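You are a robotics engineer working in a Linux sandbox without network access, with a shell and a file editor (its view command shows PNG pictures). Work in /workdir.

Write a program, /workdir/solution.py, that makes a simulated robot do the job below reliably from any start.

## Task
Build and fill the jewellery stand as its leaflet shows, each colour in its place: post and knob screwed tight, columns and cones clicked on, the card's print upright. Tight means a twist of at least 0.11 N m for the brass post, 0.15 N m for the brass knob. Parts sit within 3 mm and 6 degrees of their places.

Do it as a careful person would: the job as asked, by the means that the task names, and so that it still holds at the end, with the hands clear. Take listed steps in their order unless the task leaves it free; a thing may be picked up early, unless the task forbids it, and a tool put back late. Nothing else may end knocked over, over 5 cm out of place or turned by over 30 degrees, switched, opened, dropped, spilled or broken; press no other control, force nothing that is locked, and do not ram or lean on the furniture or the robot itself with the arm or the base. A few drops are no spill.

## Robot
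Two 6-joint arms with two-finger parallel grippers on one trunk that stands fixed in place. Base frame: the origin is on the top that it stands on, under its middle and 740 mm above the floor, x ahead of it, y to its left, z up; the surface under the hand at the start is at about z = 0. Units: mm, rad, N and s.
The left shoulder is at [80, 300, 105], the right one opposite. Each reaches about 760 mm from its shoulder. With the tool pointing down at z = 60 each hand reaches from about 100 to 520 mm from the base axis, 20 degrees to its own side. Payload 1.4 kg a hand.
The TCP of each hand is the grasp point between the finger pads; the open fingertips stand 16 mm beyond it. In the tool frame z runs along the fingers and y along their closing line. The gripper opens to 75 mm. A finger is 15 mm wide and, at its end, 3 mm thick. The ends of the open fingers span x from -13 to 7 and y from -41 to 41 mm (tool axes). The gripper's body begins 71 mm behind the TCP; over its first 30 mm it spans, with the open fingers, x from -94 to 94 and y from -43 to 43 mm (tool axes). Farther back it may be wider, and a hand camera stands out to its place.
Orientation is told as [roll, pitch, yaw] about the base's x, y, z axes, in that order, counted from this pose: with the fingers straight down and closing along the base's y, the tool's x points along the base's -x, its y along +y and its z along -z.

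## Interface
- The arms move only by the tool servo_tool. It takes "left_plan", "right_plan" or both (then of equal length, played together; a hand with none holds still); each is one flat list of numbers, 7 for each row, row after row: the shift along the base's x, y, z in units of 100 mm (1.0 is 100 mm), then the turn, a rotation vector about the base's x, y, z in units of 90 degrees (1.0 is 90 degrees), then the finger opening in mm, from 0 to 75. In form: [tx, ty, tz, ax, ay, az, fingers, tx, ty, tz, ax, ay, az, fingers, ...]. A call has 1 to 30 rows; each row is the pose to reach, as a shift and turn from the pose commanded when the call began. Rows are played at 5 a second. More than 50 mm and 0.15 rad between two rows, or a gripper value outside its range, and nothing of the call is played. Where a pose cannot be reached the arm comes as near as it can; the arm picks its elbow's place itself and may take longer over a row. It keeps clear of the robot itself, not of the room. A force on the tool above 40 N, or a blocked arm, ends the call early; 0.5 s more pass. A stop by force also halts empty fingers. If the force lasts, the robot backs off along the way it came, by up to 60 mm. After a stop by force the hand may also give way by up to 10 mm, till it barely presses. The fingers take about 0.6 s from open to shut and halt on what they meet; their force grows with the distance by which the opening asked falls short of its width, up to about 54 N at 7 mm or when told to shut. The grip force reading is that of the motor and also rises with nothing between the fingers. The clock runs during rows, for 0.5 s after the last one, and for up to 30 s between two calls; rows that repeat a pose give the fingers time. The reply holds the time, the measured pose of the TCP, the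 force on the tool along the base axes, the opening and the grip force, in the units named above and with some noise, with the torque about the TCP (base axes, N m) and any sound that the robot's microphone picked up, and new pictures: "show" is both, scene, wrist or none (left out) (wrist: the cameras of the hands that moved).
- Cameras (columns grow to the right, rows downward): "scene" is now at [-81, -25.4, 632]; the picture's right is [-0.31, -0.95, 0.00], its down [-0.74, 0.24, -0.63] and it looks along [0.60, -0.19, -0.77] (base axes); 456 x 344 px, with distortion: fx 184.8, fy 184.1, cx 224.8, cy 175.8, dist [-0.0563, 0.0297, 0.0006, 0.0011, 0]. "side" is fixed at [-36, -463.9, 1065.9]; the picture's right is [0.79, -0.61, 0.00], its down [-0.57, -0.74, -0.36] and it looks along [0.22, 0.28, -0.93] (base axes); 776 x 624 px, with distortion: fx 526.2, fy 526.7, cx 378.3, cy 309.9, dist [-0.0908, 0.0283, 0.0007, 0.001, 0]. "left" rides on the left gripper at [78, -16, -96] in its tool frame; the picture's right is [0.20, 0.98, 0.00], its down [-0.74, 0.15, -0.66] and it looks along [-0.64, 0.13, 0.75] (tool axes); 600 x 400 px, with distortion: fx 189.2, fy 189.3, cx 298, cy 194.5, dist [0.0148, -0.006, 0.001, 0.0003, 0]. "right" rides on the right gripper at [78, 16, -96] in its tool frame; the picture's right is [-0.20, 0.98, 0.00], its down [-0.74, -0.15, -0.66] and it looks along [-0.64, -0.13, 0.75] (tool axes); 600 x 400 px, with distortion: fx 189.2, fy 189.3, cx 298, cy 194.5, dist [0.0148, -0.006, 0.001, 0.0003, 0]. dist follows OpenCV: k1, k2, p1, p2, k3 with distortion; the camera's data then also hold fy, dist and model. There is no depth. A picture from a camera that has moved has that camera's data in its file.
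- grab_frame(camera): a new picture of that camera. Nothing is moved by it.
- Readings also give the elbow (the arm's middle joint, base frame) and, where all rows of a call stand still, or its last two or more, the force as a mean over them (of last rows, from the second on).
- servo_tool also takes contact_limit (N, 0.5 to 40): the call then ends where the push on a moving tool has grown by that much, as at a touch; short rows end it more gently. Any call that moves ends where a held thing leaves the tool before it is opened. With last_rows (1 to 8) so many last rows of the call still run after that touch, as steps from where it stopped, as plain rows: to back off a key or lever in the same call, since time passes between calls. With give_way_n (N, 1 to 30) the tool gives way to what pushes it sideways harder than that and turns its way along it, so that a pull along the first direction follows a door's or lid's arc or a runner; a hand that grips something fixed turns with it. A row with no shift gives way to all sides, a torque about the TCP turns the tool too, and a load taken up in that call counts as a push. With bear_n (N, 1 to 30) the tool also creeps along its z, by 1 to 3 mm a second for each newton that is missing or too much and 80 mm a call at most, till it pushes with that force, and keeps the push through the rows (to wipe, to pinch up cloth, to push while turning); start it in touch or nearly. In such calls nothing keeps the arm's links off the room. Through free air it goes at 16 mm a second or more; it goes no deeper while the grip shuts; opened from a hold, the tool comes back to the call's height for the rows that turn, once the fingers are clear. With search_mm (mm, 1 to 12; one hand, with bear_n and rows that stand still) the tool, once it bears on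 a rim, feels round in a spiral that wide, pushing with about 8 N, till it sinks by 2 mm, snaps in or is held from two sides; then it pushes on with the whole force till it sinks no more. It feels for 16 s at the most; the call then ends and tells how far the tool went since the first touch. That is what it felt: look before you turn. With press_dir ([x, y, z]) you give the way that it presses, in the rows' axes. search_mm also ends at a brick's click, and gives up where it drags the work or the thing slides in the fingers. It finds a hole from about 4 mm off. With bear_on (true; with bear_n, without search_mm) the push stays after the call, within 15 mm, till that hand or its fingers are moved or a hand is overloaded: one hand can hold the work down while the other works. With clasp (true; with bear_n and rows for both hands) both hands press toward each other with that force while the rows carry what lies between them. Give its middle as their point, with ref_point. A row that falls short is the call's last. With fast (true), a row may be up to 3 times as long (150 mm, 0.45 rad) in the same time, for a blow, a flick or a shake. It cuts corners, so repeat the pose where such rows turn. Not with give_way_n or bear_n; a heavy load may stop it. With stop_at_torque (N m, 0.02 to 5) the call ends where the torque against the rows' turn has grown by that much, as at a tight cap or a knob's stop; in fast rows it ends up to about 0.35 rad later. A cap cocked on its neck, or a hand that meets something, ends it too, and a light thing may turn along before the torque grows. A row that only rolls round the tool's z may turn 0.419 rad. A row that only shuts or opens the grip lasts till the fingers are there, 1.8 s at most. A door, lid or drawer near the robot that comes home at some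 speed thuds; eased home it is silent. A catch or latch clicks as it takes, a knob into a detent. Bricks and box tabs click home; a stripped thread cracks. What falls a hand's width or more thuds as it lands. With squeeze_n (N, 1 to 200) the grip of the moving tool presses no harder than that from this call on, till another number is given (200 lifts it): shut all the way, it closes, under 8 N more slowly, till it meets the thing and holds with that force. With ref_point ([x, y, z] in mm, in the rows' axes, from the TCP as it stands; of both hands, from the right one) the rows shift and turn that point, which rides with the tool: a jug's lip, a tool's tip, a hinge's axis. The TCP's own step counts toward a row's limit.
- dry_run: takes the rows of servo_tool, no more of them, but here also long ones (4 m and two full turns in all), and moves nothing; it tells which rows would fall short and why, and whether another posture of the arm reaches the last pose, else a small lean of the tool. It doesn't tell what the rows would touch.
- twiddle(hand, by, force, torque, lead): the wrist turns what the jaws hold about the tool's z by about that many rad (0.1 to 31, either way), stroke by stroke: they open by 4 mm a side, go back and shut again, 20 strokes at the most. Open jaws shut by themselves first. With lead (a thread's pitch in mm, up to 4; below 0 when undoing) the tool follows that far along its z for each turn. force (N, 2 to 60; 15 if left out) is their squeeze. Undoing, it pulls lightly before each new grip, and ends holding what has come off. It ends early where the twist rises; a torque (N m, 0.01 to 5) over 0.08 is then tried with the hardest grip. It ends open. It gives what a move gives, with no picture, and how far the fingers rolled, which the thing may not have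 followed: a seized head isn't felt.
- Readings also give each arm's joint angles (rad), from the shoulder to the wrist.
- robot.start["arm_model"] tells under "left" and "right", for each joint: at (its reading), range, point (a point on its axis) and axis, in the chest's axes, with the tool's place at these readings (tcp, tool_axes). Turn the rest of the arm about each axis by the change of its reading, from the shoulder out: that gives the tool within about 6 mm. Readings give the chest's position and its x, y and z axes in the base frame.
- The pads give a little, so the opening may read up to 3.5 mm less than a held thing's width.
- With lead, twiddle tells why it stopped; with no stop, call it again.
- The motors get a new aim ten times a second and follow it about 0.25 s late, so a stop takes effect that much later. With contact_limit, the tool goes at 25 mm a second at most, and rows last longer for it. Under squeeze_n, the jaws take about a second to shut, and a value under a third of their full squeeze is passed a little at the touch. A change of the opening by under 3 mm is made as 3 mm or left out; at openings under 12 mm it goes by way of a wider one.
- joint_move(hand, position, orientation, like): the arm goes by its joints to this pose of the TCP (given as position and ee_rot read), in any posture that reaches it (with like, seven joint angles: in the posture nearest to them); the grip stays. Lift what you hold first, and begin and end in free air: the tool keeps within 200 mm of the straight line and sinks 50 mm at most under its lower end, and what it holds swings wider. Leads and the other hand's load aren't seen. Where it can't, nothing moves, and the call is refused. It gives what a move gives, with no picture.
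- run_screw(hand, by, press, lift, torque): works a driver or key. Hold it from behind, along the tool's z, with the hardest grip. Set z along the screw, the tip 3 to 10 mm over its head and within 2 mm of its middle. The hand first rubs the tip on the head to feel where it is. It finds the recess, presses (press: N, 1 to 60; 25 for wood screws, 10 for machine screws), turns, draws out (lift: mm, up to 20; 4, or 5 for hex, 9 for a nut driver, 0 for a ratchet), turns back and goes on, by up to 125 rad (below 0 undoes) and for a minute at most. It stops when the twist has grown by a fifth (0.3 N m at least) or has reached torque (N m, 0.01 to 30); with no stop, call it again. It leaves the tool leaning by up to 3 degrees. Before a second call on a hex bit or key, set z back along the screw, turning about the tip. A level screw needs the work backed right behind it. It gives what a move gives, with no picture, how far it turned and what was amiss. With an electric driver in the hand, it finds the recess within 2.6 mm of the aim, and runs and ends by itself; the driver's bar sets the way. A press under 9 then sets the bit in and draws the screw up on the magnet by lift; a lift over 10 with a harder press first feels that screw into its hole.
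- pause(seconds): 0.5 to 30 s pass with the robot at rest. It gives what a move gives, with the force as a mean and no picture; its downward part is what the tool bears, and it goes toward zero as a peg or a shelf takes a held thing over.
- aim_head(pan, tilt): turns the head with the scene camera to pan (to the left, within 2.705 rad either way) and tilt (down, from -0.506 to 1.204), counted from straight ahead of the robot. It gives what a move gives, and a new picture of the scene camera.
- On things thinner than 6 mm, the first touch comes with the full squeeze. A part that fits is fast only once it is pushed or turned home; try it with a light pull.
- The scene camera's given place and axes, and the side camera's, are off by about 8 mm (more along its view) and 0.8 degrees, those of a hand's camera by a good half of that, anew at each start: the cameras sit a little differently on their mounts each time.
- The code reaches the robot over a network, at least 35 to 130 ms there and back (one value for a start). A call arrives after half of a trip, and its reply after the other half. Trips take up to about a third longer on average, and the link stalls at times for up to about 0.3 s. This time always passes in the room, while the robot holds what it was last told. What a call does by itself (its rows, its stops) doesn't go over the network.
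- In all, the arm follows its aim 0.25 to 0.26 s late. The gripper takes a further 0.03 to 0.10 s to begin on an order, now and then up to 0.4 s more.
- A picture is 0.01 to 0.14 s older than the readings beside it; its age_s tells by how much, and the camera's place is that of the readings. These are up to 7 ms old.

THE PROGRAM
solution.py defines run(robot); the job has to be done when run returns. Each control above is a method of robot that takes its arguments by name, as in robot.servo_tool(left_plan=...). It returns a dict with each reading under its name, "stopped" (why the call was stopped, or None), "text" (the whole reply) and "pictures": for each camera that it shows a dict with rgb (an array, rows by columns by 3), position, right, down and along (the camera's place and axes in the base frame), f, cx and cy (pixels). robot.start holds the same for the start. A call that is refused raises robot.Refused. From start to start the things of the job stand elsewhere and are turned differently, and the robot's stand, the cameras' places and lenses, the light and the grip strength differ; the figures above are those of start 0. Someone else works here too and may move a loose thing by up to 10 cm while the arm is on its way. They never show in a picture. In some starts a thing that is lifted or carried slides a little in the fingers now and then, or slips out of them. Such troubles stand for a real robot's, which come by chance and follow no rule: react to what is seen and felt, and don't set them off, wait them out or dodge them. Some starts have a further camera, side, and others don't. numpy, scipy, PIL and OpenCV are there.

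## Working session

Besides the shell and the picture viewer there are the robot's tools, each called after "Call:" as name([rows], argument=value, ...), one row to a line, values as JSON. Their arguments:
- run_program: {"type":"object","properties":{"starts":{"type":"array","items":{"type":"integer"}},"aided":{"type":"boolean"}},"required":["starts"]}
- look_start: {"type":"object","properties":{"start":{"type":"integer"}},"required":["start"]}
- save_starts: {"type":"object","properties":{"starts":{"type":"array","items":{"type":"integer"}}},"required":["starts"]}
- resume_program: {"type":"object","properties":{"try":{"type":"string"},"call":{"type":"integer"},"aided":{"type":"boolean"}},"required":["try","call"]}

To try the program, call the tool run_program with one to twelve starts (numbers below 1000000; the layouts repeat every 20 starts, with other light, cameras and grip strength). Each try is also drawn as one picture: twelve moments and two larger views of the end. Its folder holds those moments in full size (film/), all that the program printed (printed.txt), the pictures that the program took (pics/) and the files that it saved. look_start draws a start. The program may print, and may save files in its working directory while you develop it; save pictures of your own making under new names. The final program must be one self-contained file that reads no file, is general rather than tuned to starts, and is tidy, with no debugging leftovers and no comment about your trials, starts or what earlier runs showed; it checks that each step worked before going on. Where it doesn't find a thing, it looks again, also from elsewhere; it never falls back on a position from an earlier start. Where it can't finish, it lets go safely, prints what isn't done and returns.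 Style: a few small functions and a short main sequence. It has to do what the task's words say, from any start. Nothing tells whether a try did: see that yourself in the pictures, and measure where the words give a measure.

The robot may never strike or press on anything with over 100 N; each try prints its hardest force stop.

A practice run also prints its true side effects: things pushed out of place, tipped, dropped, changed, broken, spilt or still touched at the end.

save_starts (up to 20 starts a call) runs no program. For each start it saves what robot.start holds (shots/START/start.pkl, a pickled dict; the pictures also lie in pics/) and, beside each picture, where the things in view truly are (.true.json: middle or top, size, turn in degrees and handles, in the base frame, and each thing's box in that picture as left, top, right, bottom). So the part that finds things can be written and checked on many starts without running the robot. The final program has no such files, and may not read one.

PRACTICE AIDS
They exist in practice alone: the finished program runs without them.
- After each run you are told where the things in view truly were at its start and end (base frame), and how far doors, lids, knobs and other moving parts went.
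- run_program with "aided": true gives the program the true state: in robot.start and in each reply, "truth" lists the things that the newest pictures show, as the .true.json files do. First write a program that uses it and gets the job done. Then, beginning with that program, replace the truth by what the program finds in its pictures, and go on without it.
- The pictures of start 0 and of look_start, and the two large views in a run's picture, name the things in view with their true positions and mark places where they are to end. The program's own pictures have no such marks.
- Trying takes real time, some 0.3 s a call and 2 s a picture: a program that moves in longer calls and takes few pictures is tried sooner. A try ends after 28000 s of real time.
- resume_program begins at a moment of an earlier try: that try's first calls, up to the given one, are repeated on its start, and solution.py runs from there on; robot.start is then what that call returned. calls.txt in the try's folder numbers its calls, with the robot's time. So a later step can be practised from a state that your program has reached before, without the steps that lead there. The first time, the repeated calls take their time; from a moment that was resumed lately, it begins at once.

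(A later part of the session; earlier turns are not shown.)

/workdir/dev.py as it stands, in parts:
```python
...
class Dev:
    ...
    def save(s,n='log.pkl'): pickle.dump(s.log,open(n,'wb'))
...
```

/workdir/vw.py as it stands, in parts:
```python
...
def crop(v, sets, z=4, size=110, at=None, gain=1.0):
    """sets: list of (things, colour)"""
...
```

View /workdir/runs/037_start169/film.png

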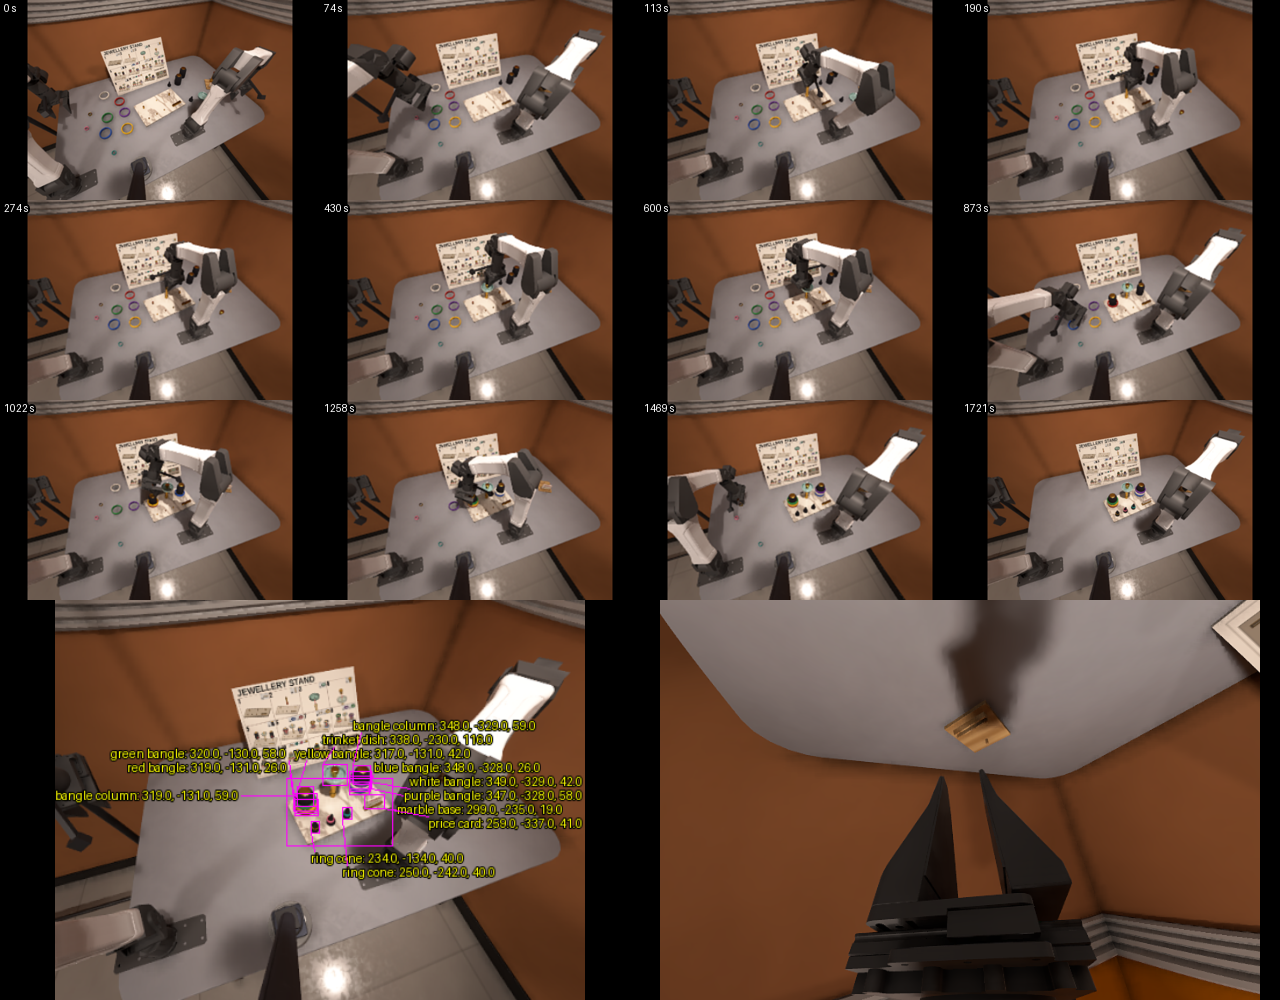

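View /workdir/v/m.png

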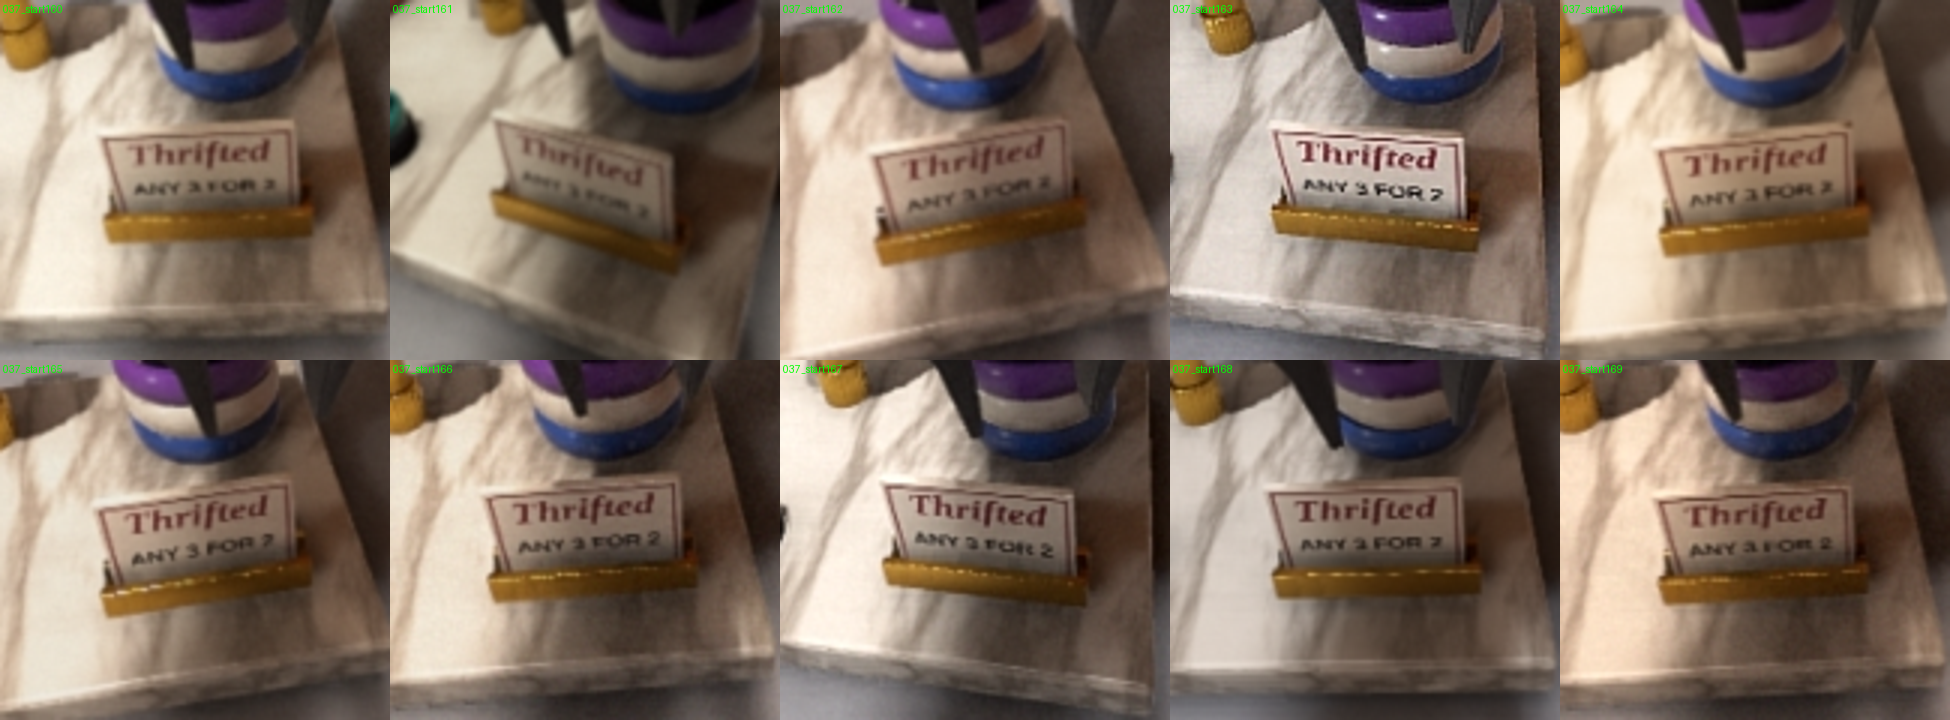

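```bash
cd /workdir && cat cardz.py; ls runs/037_start160/film runs/037_start160/pics | head -40; ls runs/037_start160/pics | wc -l; df -h . | tail -1
```

```text
import glob,sys,json,numpy as np
from PIL import Image, ImageDraw
ims=[]
for d in sorted(sum((glob.glob(f'runs/{r}_start*') for r in sys.argv[1:]),[])):
    fs=sorted(glob.glob(f'{d}/pics/*right.png'),key=lambda s:int(s.split('/')[-1].split('_')[0]))
    if len(fs)<50: continue
    m=Image.open(fs[-1]).convert('RGB').crop((250,70,380,190)).rotate(180).resize((390,360),Image.BICUBIC)
    ImageDraw.Draw(m).text((3,3),d[5:],fill=(0,255,0)); ims.append(m)
W=Image.new('RGB',(390*5,360*(-(-len(ims)//5))))
for i,m in enumerate(ims): W.paste(m,(390*(i%5),360*(i//5)))
W.save('v/m.png')
runs/037_start160/film:
00_0s.png
01_66s.png
02_105s.png
03_165s.png
04_276s.png
05_380s.png
06_609s.png
07_792s.png
08_978s.png
09_1205s.png
10_1408s.png
11_1694s.png

runs/037_start160/pics:
000_left.json
000_left.png
000_right.json
000_right.png
000_scene.json
000_scene.png
000_side.json
000_side.png
003_scene.json
003_scene.png
009_right.json
009_right.png
011_right.json
011_right.png
014_right.json
014_right.png
016_right.json
016_right.png
019_right.json
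019_right.png
021_right.json
021_right.png
024_right.json
024_right.png
026_right.json
514
/dev/vda        252G   15G   67G  19% /
```

```bash
cd /workdir && cat > endz.py <<'EOF'
import glob,sys,json,numpy as np
from PIL import Image, ImageDraw
ims=[]
for d in sorted(glob.glob(f'runs/{sys.argv[1]}_start*')):
    fs=sorted(glob.glob(f'{d}/pics/*right.png'),key=lambda s:int(s.split('/')[-1].split('_')[0]))
    m=Image.open(fs[-1]).convert('RGB').crop((230,40,560,330)).rotate(180).resize((396,348),Image.BICUBIC)
    ImageDraw.Draw(m).text((3,3),d[5:],fill=(0,255,0)); ims.append(m)
W=Image.new('RGB',(396*5,348*(-(-len(ims)//5))))
for i,m in enumerate(ims): W.paste(m,(396*(i%5),348*(i//5)))
W.save('v/e.png')
ims=[]
for d in sorted(glob.glob(f'runs/{sys.argv[1]}_start*')):
    f=sorted(glob.glob(f'{d}/film/*.png'))[-1]
    m=Image.open(f).convert('RGB'); w,h=m.size
    m=m.crop((int(w*.38),int(h*.3),int(w*.7),int(h*.66))).resize((396,348),Image.BICUBIC)
    ImageDraw.Draw(m).text((3,3),d[5:],fill=(0,255,0)); ims.append(m)
W=Image.new('RGB',(396*5,348*(-(-len(ims)//5))))
for i,m in enumerate(ims): W.paste(m,(396*(i%5),348*(i//5)))
W.save('v/f.png')
EOF
python3 endz.py 037
```

```text
(no output)
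```

View /workdir/v/f.png

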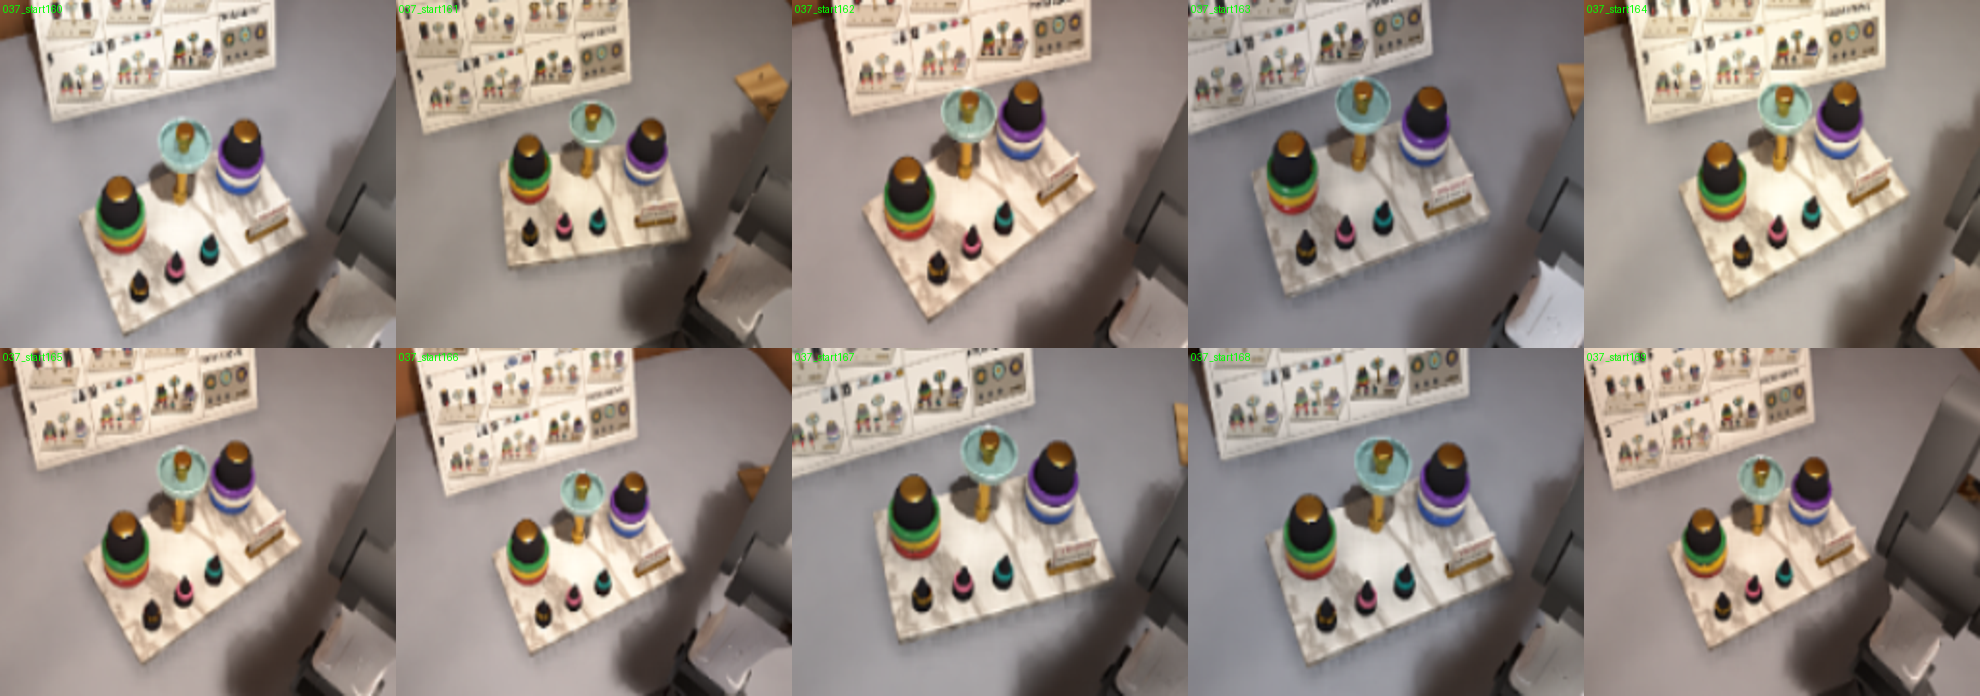

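View /workdir/v/e.png

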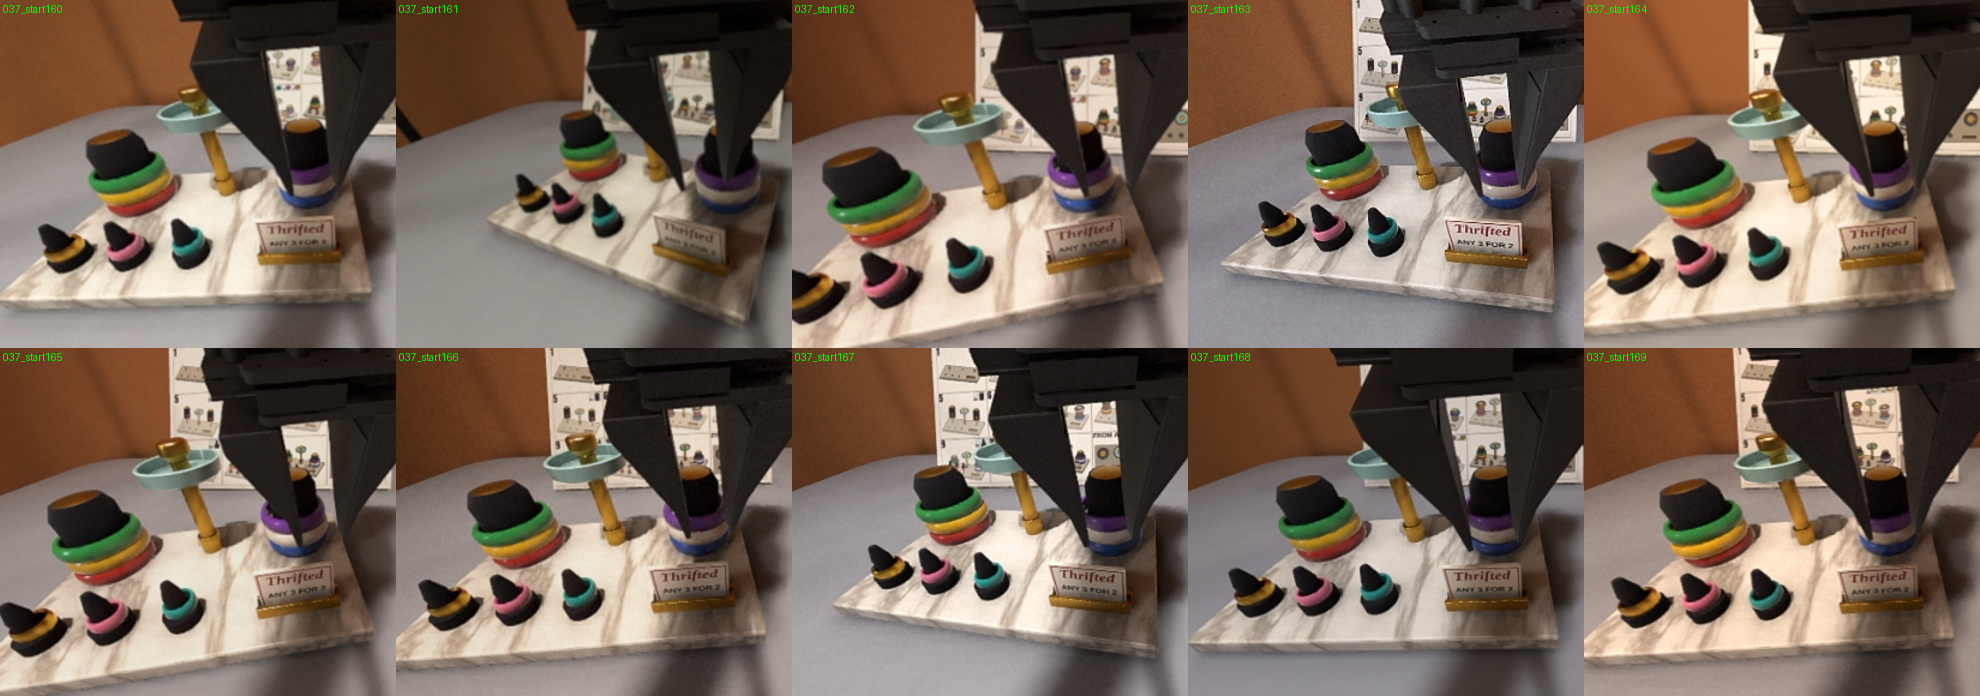

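```bash
cd /workdir && sed -n 60,620p solution.py
```

```text
def inverse(a):
    return -a[1].T @ a[0], a[1].T


def apply(pose, points):
    return np.asarray(points, float) @ pose[1].T + pose[0]


def nudged(pose, change):
    """The pose shifted by change[:3] and turned about its own origin by change[3:]."""
    return pose[0] + change[:3], rot(change[3:]) @ pose[1]


def difference(a, b):
    return np.r_[a[0] - b[0], rotvec(a[1] @ b[1].T)]


def slopes(function, size, step=1e-5):
    """Jacobian of a function at the zero vector of this size."""
    at_zero = function(np.zeros(size))
    return np.array([(function(e * step) - at_zero) / step for e in np.eye(size)]).T


def lifted(pose, height):
    return pose[0] + UP * height, pose[1]


def over(pose, rise):
    """From where the hand comes down to this pose, or these: straight, or from the front if it leans far back."""
    x = pose[1][..., 0]
    return pose[0] + rise * (UP - 0.5 * level(x) * (x[..., 2:] > 0.6)), pose[1]


def level(v):
    return v * [1, 1, 0]


def stacked(poses):
    return tuple(np.array(column) for column in zip(*poses))


def yaw_of(R):
    return np.arctan2(R[1, 0], R[0, 0])


def hand_axes(yaw, lean):
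    """Tool axes with the camera behind the fingers as seen along yaw, the fingertips leaning forward."""
    return about(2, yaw) @ about(1, np.pi - np.asarray(lean))


def heading(R):
    """Yaw and lean of tool axes."""
    return np.arctan2(-R[0, 1], R[1, 1]), np.arctan2(-R[2, 0], -R[2, 2])

# ---------------------------------------------------------------- the kit

class Lathe:
    """A round part: its profile and that of its bore, each as (radius, height) from the foot up."""

    def __init__(self, profile, bore=()):
        self.profile, self.bore, self.step = np.array(profile, float), np.reshape(bore, (-1, 2)), 1.5
        self.radius, self.height = self.profile.max(0)
        self.walls = np.array([(*a, *b) for a, b in zip(self.profile, self.profile[1:]) if b[1] > a[1]])

    def depth(self, eye, points, grow=0.0):
        """After how many lengths the rays from the eye to the points meet the part (in its own frame); inf if never."""
        (x, y, z), (dx, dy, dz), (r0, z0, r1, z1) = eye, (points - eye + 1e-9).T[..., None], self.walls.T
        slope = (r1 - r0) / (z1 - z0)
        r, dr = r0 + grow + slope * (z - z0), slope * dz
        a, b, c = dx * dx + dy * dy - dr * dr, x * dx + y * dy - r * dr, x * x + y * y - r * r
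        first, last = np.sort([(z0 - z) / dz, (z1 - z) / dz], 0)
        square = b * b - a * c
        side = np.where(square > 0, (-b - np.sqrt(np.abs(square))) / a, np.inf)
        t = np.where((a * first + 2 * b) * first + c <= 0, first, side)
        t = np.where((t >= first) & (t <= last) & (t > 0), t, np.inf).min(1)
        across = (self.bore[:, 1] - z) / dz
        through = (np.hypot(x + across * dx, y + across * dy) <= self.bore[:, 0] - grow).all(1) & bool(self.bore.size)
        return np.where(through, np.inf, t)

    def distance(self, points):
        rho, z = np.hypot(points[..., :1], points[..., 1:2]), points[..., 2:]
        radii, levels = self.profile.T
        aside = np.maximum(rho - np.maximum(radii[1:], radii[:-1]), 0)
        return np.hypot(aside, np.maximum(np.maximum(levels[:-1] - z, z - levels[1:]), 0)).min(-1)

    def balls(self):
        """Small balls (x, y, z, radius) that stand for its surface."""
        a = np.linspace(0, 2 * np.pi, 4 * (2 + int(self.radius / 15)), endpoint=False)
        rims = np.vstack([np.linspace(wall[:2], wall[2:], 2 + int((wall[3] - wall[1]) / 14)) for wall in self.walls])
        return np.vstack([np.c_[r * np.cos(a), r * np.sin(a), z + 0 * a, 0 * a] for r, z in rims])

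    def outline(self, eye, step=1.5):
        """Points of the outline seen from the eye, and their outward normals; but for a bored part's glossy underside."""
        facing, away = np.arctan2(eye[1], eye[0]), np.hypot(eye[0], eye[1])
        points, tangents = [], []
        for r, z in np.vstack([self.profile, self.bore]):
            a = facing + np.linspace(0, 2 * np.pi, max(10 if r > 5 or not self.bore.size else 40, int(2 * np.pi * r / step)), endpoint=False)
            points.append(np.c_[r * np.cos(a), r * np.sin(a), z + 0 * a])
            tangents.append(np.c_[-np.sin(a), np.cos(a), 0 * a])
        for (r0, z0), (r1, z1) in zip(self.profile, self.profile[1:]):
            slope = (r1 - r0) / max(z1 - z0, 1e-6)
            reach, n = r0 + slope * (eye[2] - z0), int((z1 - z0) / step)
            if n and abs(reach) < away:
                z = z0 + (z1 - z0) * (np.arange(n) + 0.5) / n
                r = r0 + slope * (z - z0)
                for a in facing + np.arccos(reach / away) * vec(1, -1):
                    points.append(np.c_[r * np.cos(a), r * np.sin(a), z])
                    tangents.append(np.tile([slope * np.cos(a), slope * np.sin(a), 1], (n, 1)))
        points = np.vstack(points)
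        normals = unit(np.cross(points - eye, np.vstack(tangents)))
        ahead, behind = (self.depth(eye, points + s * normals) < np.inf for s in (0.25, -0.25))
        normals[ahead] *= -1
        mirroring = bool(self.bore.size) & (np.hypot(*points.T[:2]) > max(self.radius - 3.5, 20)) & (normals[:, 2] < -0.3)
        mirroring &= (normals * points)[:, :2].sum(1) > 0
        keep = (ahead != behind) & ~mirroring
        return points[keep], normals[keep]


class Block:
    """A box standing on its foot, with chamfers along its top and bottom."""

    def __init__(self, length, width, low, high, chamfer=0.0):
        self.half, self.low, self.height, self.chamfer = vec(length, width) / 2, low, high, chamfer
        self.radius, self.step = np.linalg.norm(self.half), max(1.5, length / 100)

    def distance(self, points):
        inside = np.clip(points, np.r_[-self.half, self.low], np.r_[self.half, self.height])
        return np.linalg.norm(points - inside, axis=-1)

    def balls(self):
        xs = np.linspace(-self.half[0], self.half[0], 7)
        return np.array(list(itertools.product(xs, [0], np.linspace(self.low, self.height, 4), [self.half[1]])))

    def depth(self, eye, points, grow=0.0):
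        ray = points - eye + 1e-9
        a = (np.r_[-self.half - grow, self.low] - eye) / ray
        b = (np.r_[self.half + grow, self.height + grow] - eye) / ray
        enter, leave = np.minimum(a, b).max(1), np.maximum(a, b).min(1)
        return np.where((enter < leave) & (leave > 0), enter, np.inf)

    def outline(self, eye, step=1.5):
        c, points, normals = self.chamfer, [], []
        for axis, sign in itertools.product((0, 1), (1, -1)):
            out, along, half = sign * EYE[axis], EYE[1 - axis], self.half[axis]
            corners = np.array([(half - c, self.low), (half, self.low + c),
                                (half, self.height - c), (half - c, self.height)])
            d, z = corners[np.argmax((corners[:, 0] - eye @ out) / (eye[2] - corners[:, 1]))]
            end = self.half[1 - axis] - 2 * c - 1
            line = d * out + z * UP + np.arange(-end, end, step)[:, None] * along
            normal = unit(np.cross(line - eye, along))
            points.append(line)
            normals.append(normal * np.sign(normal @ out)[:, None])
        for corner in itertools.product((1, -1), (1, -1)):
            z = np.arange(self.low + c + 1, self.height - c - 1, step)
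            line = np.c_[np.tile(self.half * corner, (len(z), 1)), z]
            normal = unit(np.cross(line - eye, UP))
            normal *= np.sign(normal[:, :2] @ (self.half * corner))[:, None]
            free = self.depth(eye, line + 0.25 * normal) == np.inf
            points.append(line[free])
            normals.append(normal[free])
        return np.vstack(points), np.vstack(normals)


class Jaws:
    """The edges of the fingers that a hand camera sees, in the tool frame."""
    radius, height, step = 60, 0, 1.5
    # from, to, the stretch between them that is used, outward; y counts from the pad
    EDGES = [((7.81, 1.02, 16), (7.98, 6.48, -14.87), (0.15, 0.8, 10), (0, 1, 0)),
             ((7.98, 6.48, -14.87), (8.14, 21.88, -52.25), (0.15, 0.9, 20), (0, 1, 0)),
             ((-5.19, -1.15, 10.54), (-40.49, 1.05, -28.96), (0.2, 1, 20), (0, -1, 0)),
             ((4.8, 0.8, 16), (4.8, 1, 16), (0, 1, 3), (1, 0, 1))]

    def __init__(self, opening):
        self.opening = opening

    def outline(self, eye, step=None):
        points, normals = [], []
        for (a, b, stretch, outward), mirror in itertools.product(self.EDGES, (vec(1, 1, 1), vec(1, -1, 1))):
            a, b = (mirror * (vec(0, self.opening / 2, 0) + end) for end in (a, b))
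            points.append(a + np.linspace(*stretch)[:, None] * (b - a))
            normal = unit(np.cross(points[-1] - eye, b - a))
            normals.append(normal * np.sign(normal @ (mirror * outward))[:, None])
        return np.vstack(points), np.vstack(normals)


TOP = 18.0
SLAB = Block(299.6, 169.6, 2, TOP, 2)
SLOT = Block(67.5, 13.7, 0, 11.4)
BIG_PEG = Lathe([(5.7, 0), (5.7, 17.8), (4, 19.5)])
SMALL_PEG = Lathe([(3.75, 0), (3.75, 7.9)])
STUD = Lathe([(2.95, 0), (2.95, 10.1), (2.6, 10.4)])
POST = Lathe([(10.7, 0), (10.7, 22), (7.35, 22), (7.35, 85.3), (10.55, 85.3), (10.55, 90.3), (2.65, 90.3), (2.65, 104.2)])
DISH = Lathe([(34.1, 0), (34.4, 4), (36.4, 14.2), (35.6, 15.2)], [(4.1, 0), (4.1, 2.3)])
KNOB = Lathe([(7.6, 0), (7.6, 16.8), (11.3, 16.8), (12.35, 19), (12.35, 29.6), (11.5, 30.5)])
COLUMN = Lathe([(24.7, 0), (24.7, 69), (19, 81.5)])
CONE = Lathe([(13.7, 0), (13.7, 10.5), (6.7, 10.5), (6.7, 29), (2.7, 44)])
BANGLE = Lathe([(32.9, 0), (34.2, 3), (35, 8), (34.2, 13), (32.9, 16)], [(29.6, 0), (28.4, 3), (28, 8), (28.4, 13), (29.6, 16)])
RING = Lathe([(10.8, 0), (11.55, 2.5), (11.55, 7.5), (10.8, 10)], [(9.8, 0), (8.1, 2.5), (8.1, 7.5), (9.8, 10)])
CARD, CARD_TITLE = Block(60, 3, 0, 45), 34.5    # and how high its title is printed
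BOARD = Block(92, 112, 0, 7.5)
LEAFLET = Block(418, 297, 0, 3)
# The tilts at which the parts can rest after a fall, and those from which a search for a leaning part sets out.
TILTS = {POST: [1.57], DISH: [1.4, np.pi], KNOB: [1.4, np.pi], COLUMN: [1.57, np.pi], BANGLE: [1.57], CONE: [1.89], RING: [1.57]}
ASLANT = {POST: [1.3, 1.85], DISH: [0.4, 2.7], KNOB: [0.8, 2.1], COLUMN: [1.1, 2], BANGLE: [0.4], CONE: [1.2, 2.4], RING: [0.7]}

# Places on the base, in its own frame: x to the right, y to the back.
POST_PLACE = vec(0, 40, TOP)
COLUMN_PLACES = [vec(-100, 35, TOP), vec(100, 35, TOP)]
CONE_PLACES = [vec(-110, -50, TOP), vec(-55, -50, TOP), vec(0, -50, TOP)]
CARD_PLACE = vec(95, -55, TOP)


class Thing:
    """A shape of some tint at a pose."""

    def __init__(self, name, shape, tint, position=(0, 0, 0), axes=EYE):
        self.name, self.shape, self.tint = name, shape, tint
        self.pose = (np.array(position, float), axes)

    def at(self, pose):
        return Thing(self.name, self.shape, self.tint, *pose)

    def carried(self, frame):
        """This thing, given in a frame, as it stands where that frame is given."""
        return self.at(compose(frame, self.pose))

    def outline(self, eye, step=1.5):
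        points, normals = self.shape.outline(apply(inverse(self.pose), eye), step)
        return apply(self.pose, points), normals @ self.pose[1].T

    def depth(self, eye, points):
        back = inverse(self.pose)
        return self.shape.depth(apply(back, eye), apply(back, points), 1.2)

    def may_hide(self, eye, other):
        """A quick test whether the two can overlap as seen from the eye."""
        rays = [t.middle - eye for t in (self, other)]
        sizes = [np.hypot(t.shape.radius, t.shape.height / 2) + 3 for t in (self, other)]
        wide = sum(np.arcsin(min(1, size / np.linalg.norm(ray))) for size, ray in zip(sizes, rays))
        return np.arccos(min(1, unit(rays[0]) @ unit(rays[1]))) < wide

    def distance(self, points):
        return self.shape.distance(apply(inverse(self.pose), points))

    @property
    def balls(self):
        balls = self.shape.balls()
        return np.c_[apply(self.pose, balls[:, :3]), balls[:, 3]]

    @property
    def top(self):
        return self.balls[:, 2].max()

    @property
    def bottom(self):
        return self.balls[:, 2].min()

    @property
    def middle(self):
        return apply(self.pose, UP * self.shape.height / 2)

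    @property
    def tilt(self):
        return np.arccos(np.clip(self.pose[1][2, 2], -1, 1))

    @property
    def fallen(self):
        return self.tilt > 0.25

    def doubt(self, sideways, upward, tilt, turn):
        """The covariance of its pose, if its middle may be shifted and it may be turned about that by so much."""
        lever = np.eye(6)
        lever[:3, 3:] = np.cross(EYE, self.pose[0] - self.middle).T
        return lever @ spread(sideways, sideways, upward, tilt, tilt, turn) @ lever.T

    def resting(self, tilt, floor):
        """This thing at a tilt on a floor of this height."""
        tilted = self.at((np.zeros(3), about(1, tilt)))
        return self.at(lifted(tilted.pose, floor - tilted.bottom))


class Part:
    """A loose thing, or several that stand together, and where it was last seen."""

    def __init__(self, *pieces, pose=None):
        self.pieces, self.pose, self.found = list(pieces), pose, pose is not None
        self.dropped, self.pinned, self.phantoms = False, False, []
        self.origin = None    # the pose from which it was last taken
        self.fast = False     # whether it is fixed to the base, and must not be lifted again

    def piece(self, name):
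        return next((piece for piece in self.pieces if piece.name == name), None)

    def things(self):
        return [piece.carried(self.pose) for piece in self.pieces] if self.pose else []

    def pin(self, pose):
        """Notes a pose that is known from what holds the part, so that its outline need not be seen."""
        self.pose, self.found, self.dropped, self.pinned = pose, True, False, True

    def lose(self):
        self.found, self.dropped, self.pinned = False, self.dropped or bool(self.origin), False
        self.phantoms.append(self.pose[0])


def bare_base():
    """The pieces of the empty base, in its own frame."""
    pegs = [(BIG_PEG, p) for p in COLUMN_PLACES] + [(SMALL_PEG, p) for p in CONE_PLACES] + [(STUD, POST_PLACE)]
    return [Thing("slab", SLAB, "light"), Thing("slot", SLOT, "brass", CARD_PLACE)] + [
        Thing("peg", shape, "brass", place) for shape, place in pegs]


def kit():
    """The loose parts, the more telling ones first."""
    holder = Part(Thing("holder", BOARD, "wood"), Thing("post", POST, "brass", (0, 31, 8)),
                  Thing("card", CARD, "light", (0, -35, 8)))
    things = [Thing("column", COLUMN, "black")] * 2 + [Thing("dish", DISH, "mint")] + [Thing("cone", CONE, "black")] * 3
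    things += [Thing(tint + " bangle", BANGLE, tint) for tint in ("red", "blue", "yellow", "green", "purple")]
    things += [Thing("white bangle", BANGLE, "light"), Thing("knob", KNOB, "brass"), Thing("gold ring", RING, "brass"),
               Thing("pink ring", RING, "pink"), Thing("teal ring", RING, "teal")]
    return [holder] + [Part(thing) for thing in things]

# ---------------------------------------------------------------- pictures

# tint: (hue, half width of its hues, least saturation)
HUES = {"brass": (38, 20, 0.3), "wood": (38, 20, 0.5), "red": (0, 14, 0.5), "yellow": (45, 16, 0.5), "green": (130, 30, 0.3),
        "blue": (220, 24, 0.35), "purple": (282, 28, 0.3), "pink": (342, 18, 0.33),
        "teal": (172, 30, 0.15)}
# Where shadows mislead, ratios tell more: the weights of the logarithms of red, green and blue, and the least that counts.
RATIOS = {"brass": (vec(0.9, 0.9, -1.8), 0.36), "teal": (vec(-4, 4, 0), -1.5), "mint": (vec(-9, 9, 0), -3)}

# One finger and the gripper's body as convex pieces, in the tool frame; y counts from the pad.
FINGER = [[(6, 0, 16), (6, 2.5, 16), (-8, 0, 14), (-8, 2.5, 14), (8, 0, -15), (8, 6.5, -15), (-30, 0, -15)],
          [(8, 0, -15), (8, 6.5, -15), (-30, 0, -15), (8, 0, -62), (8, 22, -52), (8, 23, -66),
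           (-72, 0, -62), (-72, 23, -62)]]
# The mix of red, green and blue that rises most cleanly outward across the edge of a tint.
CHANNELS = {"brass": vec(-0.5, -0.2, 1), "wood": vec(0, 0, 1)}
EDGE_NOISE = 0.7    # pixels by which single edge points scatter
HALO = 0.2          # pixels by which blur makes a whole thing look larger or smaller
BODY = list(itertools.product((7, -80), (-62, 62), (-60, -85)))


def ramp(x, low, high):
    return np.clip((x - low) / (high - low), 0, 1)


def sample(image, pixels):
    flat = np.ascontiguousarray(pixels.reshape(-1, 2), np.float32)
    padded = np.resize(flat, (-(-len(flat) // 1024) + 1, 1024, 2)) if len(flat) else np.zeros((1, 1, 2), "f")
    values = cv2.remap(image, padded, None, cv2.INTER_LINEAR, borderMode=cv2.BORDER_REPLICATE)
    return values.reshape((-1,) + image.shape[2:])[:len(flat)].reshape(pixels.shape[:-1] + image.shape[2:])


class View:
    """A picture, the pose of its camera, and which of its pixels the hand itself hides."""

    def __init__(self, picture, pose=None):
        given = np.array([picture["right"], picture["down"], picture["along"]]).T
        self.picture, self.pose = picture, pose or (np.array(picture["position"]), rot(rotvec(given)))
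        self.rgb = picture["rgb"].astype(np.float32)
        self.free = np.zeros(self.rgb.shape[:2], np.float32)
        self.free[3:-3, 3:-3] = 1
        self.maps = {}

    def pixels(self, local):
        """Pixels of points given in the camera's frame."""
        p = self.picture
        k1, k2, p1, p2 = p["dist"][:4]
        depth = np.maximum(local[..., 2], 1e-3)
        x, y = local[..., 0] / depth, local[..., 1] / depth
        r2 = np.minimum(x * x + y * y, 4.5)
        k = 1 + k1 * r2 + k2 * r2 * r2
        u = p["f"] * (x * k + 2 * p1 * x * y + p2 * (r2 + 2 * x * x)) + p["cx"]
        v = p["fy"] * (y * k + p1 * (r2 + 2 * y * y) + 2 * p2 * x * y) + p["cy"]
        return np.where(local[..., 2:] > 10, np.clip(np.stack([u, v], -1), -3000, 3000), -3000)

    def project(self, points, pose=None):
        position, axes = pose or self.pose
        return self.pixels((points - position) @ axes)

    def trace(self, points, normals):
        """Pixels of outline points, and the outline's outward directions there."""
        pixels = self.project(points)
        along = self.project(points + 0.1 * unit(np.cross(normals, points - self.pose[0]))) - pixels
        across = unit(along[:, ::-1] * [1, -1])
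        outward = self.project(points + 0.1 * normals) - pixels
        return pixels, across * np.sign((across * outward).sum(1))[:, None]

    def hide_hand(self, mount, opening, margin):
        pieces = [np.array(BODY, float)]
        pieces += [(np.array(piece) + [0, opening / 2, 0]) * [1, s, 1] for piece in FINGER for s in (1, -1)]
        hidden = np.zeros(self.free.shape, np.uint8)
        for piece in pieces:
            cv2.fillConvexPoly(hidden, cv2.convexHull(np.round(self.project(piece, mount)).astype(np.int32)), 1)
        disc = cv2.getStructuringElement(cv2.MORPH_ELLIPSE, (2 * margin + 1,) * 2)
        self.free[cv2.dilate(hidden, disc) > 0] = 0

    def balanced(self):
        """The smoothed picture with the colour cast of the grey surfaces taken out."""
        rgb = cv2.GaussianBlur(self.rgb, (0, 0), 0.6)
        high, low = rgb.max(2), rgb.min(2)
        grey = (high - low < 0.3 * high) & (high > 90) & (high < 235)
        cast = np.median(rgb[grey], 0) if grey.sum() > 500 else np.ones(3, np.float32)
        return rgb * (cast.mean() / cast)

    def likeness(self, tint):
        """A map that steps up by about 1 where a thing of this tint begins."""
        if tint not in self.maps:
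            hue, saturation, value = cv2.split(cv2.cvtColor(self.balanced, cv2.COLOR_RGB2HSV))
            if tint in HUES:
                middle, width, least = HUES[tint]
                off = np.abs((hue - middle + 180) % 360 - 180)
                like = ramp(-off, -width - 8, -width) * ramp(saturation, 0.6 * least, 1.2 * least) * ramp(value, 12, 28)
            elif tint == "mint":
                like = ramp(-saturation * (hue > 90), -0.5, -0.4)
            elif tint == "light":
                like = 4.0 * np.log(value + 15) - 3 * ramp(saturation, 0.3, 0.5)
            elif tint == "black":
                like = -2.0 * np.log(np.minimum(value, 125) + 8)
            else:
                like = -3.0 * np.log(value + 15)
            if tint in RATIOS:
                weights, least = RATIOS[tint]
                like = np.clip(np.log(self.balanced + 10) @ weights - max(least, 0), min(least, 0), 2 * like)
            self.maps[tint] = like.astype(np.float32)
        return self.maps[tint]

    def contrast(self, tint, pixels, outward, gap):
        """How well the picture shows an edge of this tint within gap pixels: from 0 to 1, 0 where hidden."""
        if (tint, gap) not in self.maps:
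            self.maps[tint, gap] = cv2.GaussianBlur(self.likeness(tint), (0, 0), 0.4 * gap)
        like = self.maps[tint, gap]
        inner, outer = pixels - gap * outward, pixels + gap * outward
        step = np.clip(sample(like, inner) - sample(like, outer), -0.3, 1)
        return step * sample(self.free, inner) * sample(self.free, outer)

    def edges(self, tint, pixels, outward, reach):
        """The nearest edges of this tint across an outline: their pixels, and weights from 0 to 1."""
        offsets = np.arange(-reach - 2, reach + 2.1, 0.5)
        line = pixels[:, None] + offsets[:, None] * outward[:, None]
        sideways = 0.8 * outward[:, None, ::-1] * [1, -1]
        rgb, like = (sum(sample(image, line + k * sideways) for k in (-1, 0, 1)) / 3
                     for image in (self.rgb, self.likeness(tint)))
        change = 0.6 * (rgb[:, 6:-2] - rgb[:, 2:-6]) + 0.4 * (rgb[:, 7:-1] - rgb[:, 1:-7])
        strength = change @ CHANNELS[tint] if tint in CHANNELS else np.linalg.norm(change, axis=2)
        step = np.minimum(np.maximum(like[:, :-8], like[:, 2:-6]) - like[:, 8:], 1)
        peak = np.zeros(strength.shape, bool)
        peak[:, 1:-1] = (strength[:, 1:-1] >= strength[:, :-2]) & (strength[:, 1:-1] > strength[:, 2:])
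        offsets = offsets[4:-4]
        quality = peak * ramp(step, 0.15, 0.6) * ramp(strength, 3, 12)
        score = quality * np.sqrt(np.abs(strength)) * np.exp(-0.8 * (offsets / reach) ** 2)
        rows, best = np.arange(len(pixels)), np.clip(score.argmax(1), 1, len(offsets) - 2)
        before, top, after = (strength[rows, best + k] for k in (-1, 0, 1))
        shift = offsets[best] + 0.25 * np.clip((after - before) / np.maximum(2 * top - before - after, 1e-6), -1, 1)
        found = pixels + shift[:, None] * outward
        return found, quality[rows, best] * (sample(self.free, found) > 0.9)


def open_outline(view, thing, others=(), step=1.5):
    """The part of a thing's outline that is in the picture, neither hidden nor set off against its own tint."""
    eye = view.pose[0]
    points, normals = thing.outline(eye, step)
    nearest, alike = np.full(len(points), np.inf), np.zeros(len(points), bool)
    for other in others:
        if other is not thing and other.tint and other.may_hide(eye, thing):
            depth = other.depth(eye, points)
            alike[depth < nearest] = other.tint == thing.tint
            nearest = np.minimum(nearest, depth)
    keep = (sample(view.free, view.project(points)) > 0.9) & (nearest > 0.98) & ~alike
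    return points[keep], normals[keep]


def spread(*sigmas):
    return np.diag(np.square(sigmas))


def seek(view, pieces, pose, doubt, gaps=(6, 4, 2.5, 1.5), trials=1200):
    """Random search, within the covariance doubt, for the change of pose that shows the pieces best."""
    root, best, rng = np.linalg.cholesky(doubt), np.zeros(6), np.random.default_rng(0)
    for stage, gap in enumerate(gaps):
        now = nudged(pose, best)
        changes = rng.normal(size=(trials, 6)) @ root.T * 0.45 ** stage
        changes[0], score = 0, 0
        turns = about(2, changes[:, 5]) @ about(1, changes[:, 4]) @ about(0, changes[:, 3])
        for piece in pieces:
            points, normals = piece.carried(now).outline(view.pose[0], max(2, piece.shape.radius / 12))
            moved = (points - now[0]) @ turns.transpose(0, 2, 1) + now[0] + changes[:, None, :3]
            step = view.contrast(piece.tint, view.project(moved), view.trace(points, normals)[1], gap)
            score = score + step.sum(1) / np.sqrt(len(points) + 1)
        best = difference(nudged(now, changes[np.argmax(score)]), pose)
    return best


class Fit:
    """Lays the outlines of pieces, given in the frame pose, onto the edges of a picture.

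    doubt is the covariance of pose. The result has the new pose, its change and its doubt, and for
    each piece how many of its points were open to view and how many of them match.
    """

    def __init__(self, view, pieces, pose, doubt, others=(), reaches=(5, 3, 2), start=None):
        state = np.r_[np.zeros(6) if start is None else start, np.zeros(len(pieces))]
        prior = block_diag(np.linalg.inv(doubt), np.eye(len(pieces)) / HALO ** 2)
        for reach in reaches:
            self.pose = nudged(pose, state[:6])
            things, rows = [piece.carried(self.pose) for piece in pieces], []
            for thing in things:
                points, normals = open_outline(view, thing, things + list(others), thing.shape.step)
                pixels, outward = view.trace(points, normals)
                rows.append((points, outward) + view.edges(thing.tint, pixels, outward, reach))
            points, outward, found, weights = (np.concatenate(column) for column in zip(*rows))
            local = apply(inverse(self.pose), points)
            push = np.stack([((view.project(points + 0.01 * e) - view.project(points)) * outward).sum(1)
                             for e in EYE], 1) / 0.01
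            counts = [len(row[0]) for row in rows]
            J = np.c_[push, np.cross(points - self.pose[0], push), np.repeat(np.eye(len(pieces)), counts, 0)]
            for _ in range(4):
                miss = ((view.project(apply(self.pose, local)) - found) * outward).sum(1) + J[:, 6:] @ state[6:]
                w = weights / (1 + (4 * miss / reach) ** 2) / EDGE_NOISE ** 2
                posterior = np.linalg.inv(J.T @ (J * w[:, None]) + prior)
                state = state - posterior @ (J.T @ (w * miss) + prior @ state)
                self.change, self.doubt, self.pose = state[:6], posterior[:6, :6], nudged(pose, state[:6])
        matches = np.split((np.abs(miss) < 0.9) & (weights > 0.3), np.cumsum(counts)[:-1])
        self.open, self.matched = np.array(counts), np.array([m.sum() for m in matches])
        self.share = self.matched.sum() / max(self.open.sum(), 1)
        pixels_a_point = pieces[0].shape.step * view.picture["f"] / np.linalg.norm(self.pose[0] - view.pose[0])
        self.evidence = (self.matched.sum() - 0.5 * self.open.sum()) * pixels_a_point


def locate(view, pieces, pose, doubt, others=()):
    """The best of fits that begin at the pose, where a search around it ends, and nearer and farther than those."""
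    fit = Fit(view, pieces, pose, doubt, others)
    ray = np.r_[unit(pose[0] - view.pose[0]), 0, 0, 0]
    ray /= np.sqrt(ray @ np.linalg.solve(doubt, ray))
    for shift in (None, 1.2, -1.2):
        if fit.share < 0.9:
            start = seek(view, pieces, pose, doubt) if shift is None else fit.change + shift * ray
            other = Fit(view, pieces, pose, doubt, others, start=start, reaches=(5, 3, 2) if shift is None else (2, 2, 2))
            fit = other if other.matched.sum() > 1.04 * fit.matched.sum() + 2 else fit
    return fit


def share_in_view(view, thing, others):
    return len(open_outline(view, thing, others)[0]) / max(len(thing.outline(view.pose[0])[0]), 1)


def scan(view, thing, low, high, yaws=(0,), count=4):
    """The likeliest poses of a thing that stands between two corners on the table."""
    fine = float(np.clip(thing.shape.radius / 9, 2.5, 8))
    offsets = np.array([(x, y, 0) for x in np.arange(-7.5, 8) * fine for y in np.arange(-7.5, 8) * fine])
    found, like, eye = [], view.likeness(thing.tint), view.pose[0]
    for x, y in itertools.product(*(np.arange(a + 8 * fine, b + 8 * fine, 16 * fine) for a, b in zip(low, high))):
        middle = vec(x, y, thing.pose[0][2])
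        pixels = view.project(level(middle) + offsets * 1.3 + UP * thing.middle[2])
        free = sample(view.free, pixels) > 0.9
        if free.mean() < 0.2 or np.linalg.norm(middle - eye) > 2.5 * eye[2] + 100:
            continue
        if thing.tint != "light" and np.ptp(sample(like, pixels[free])) < 0.3:
```

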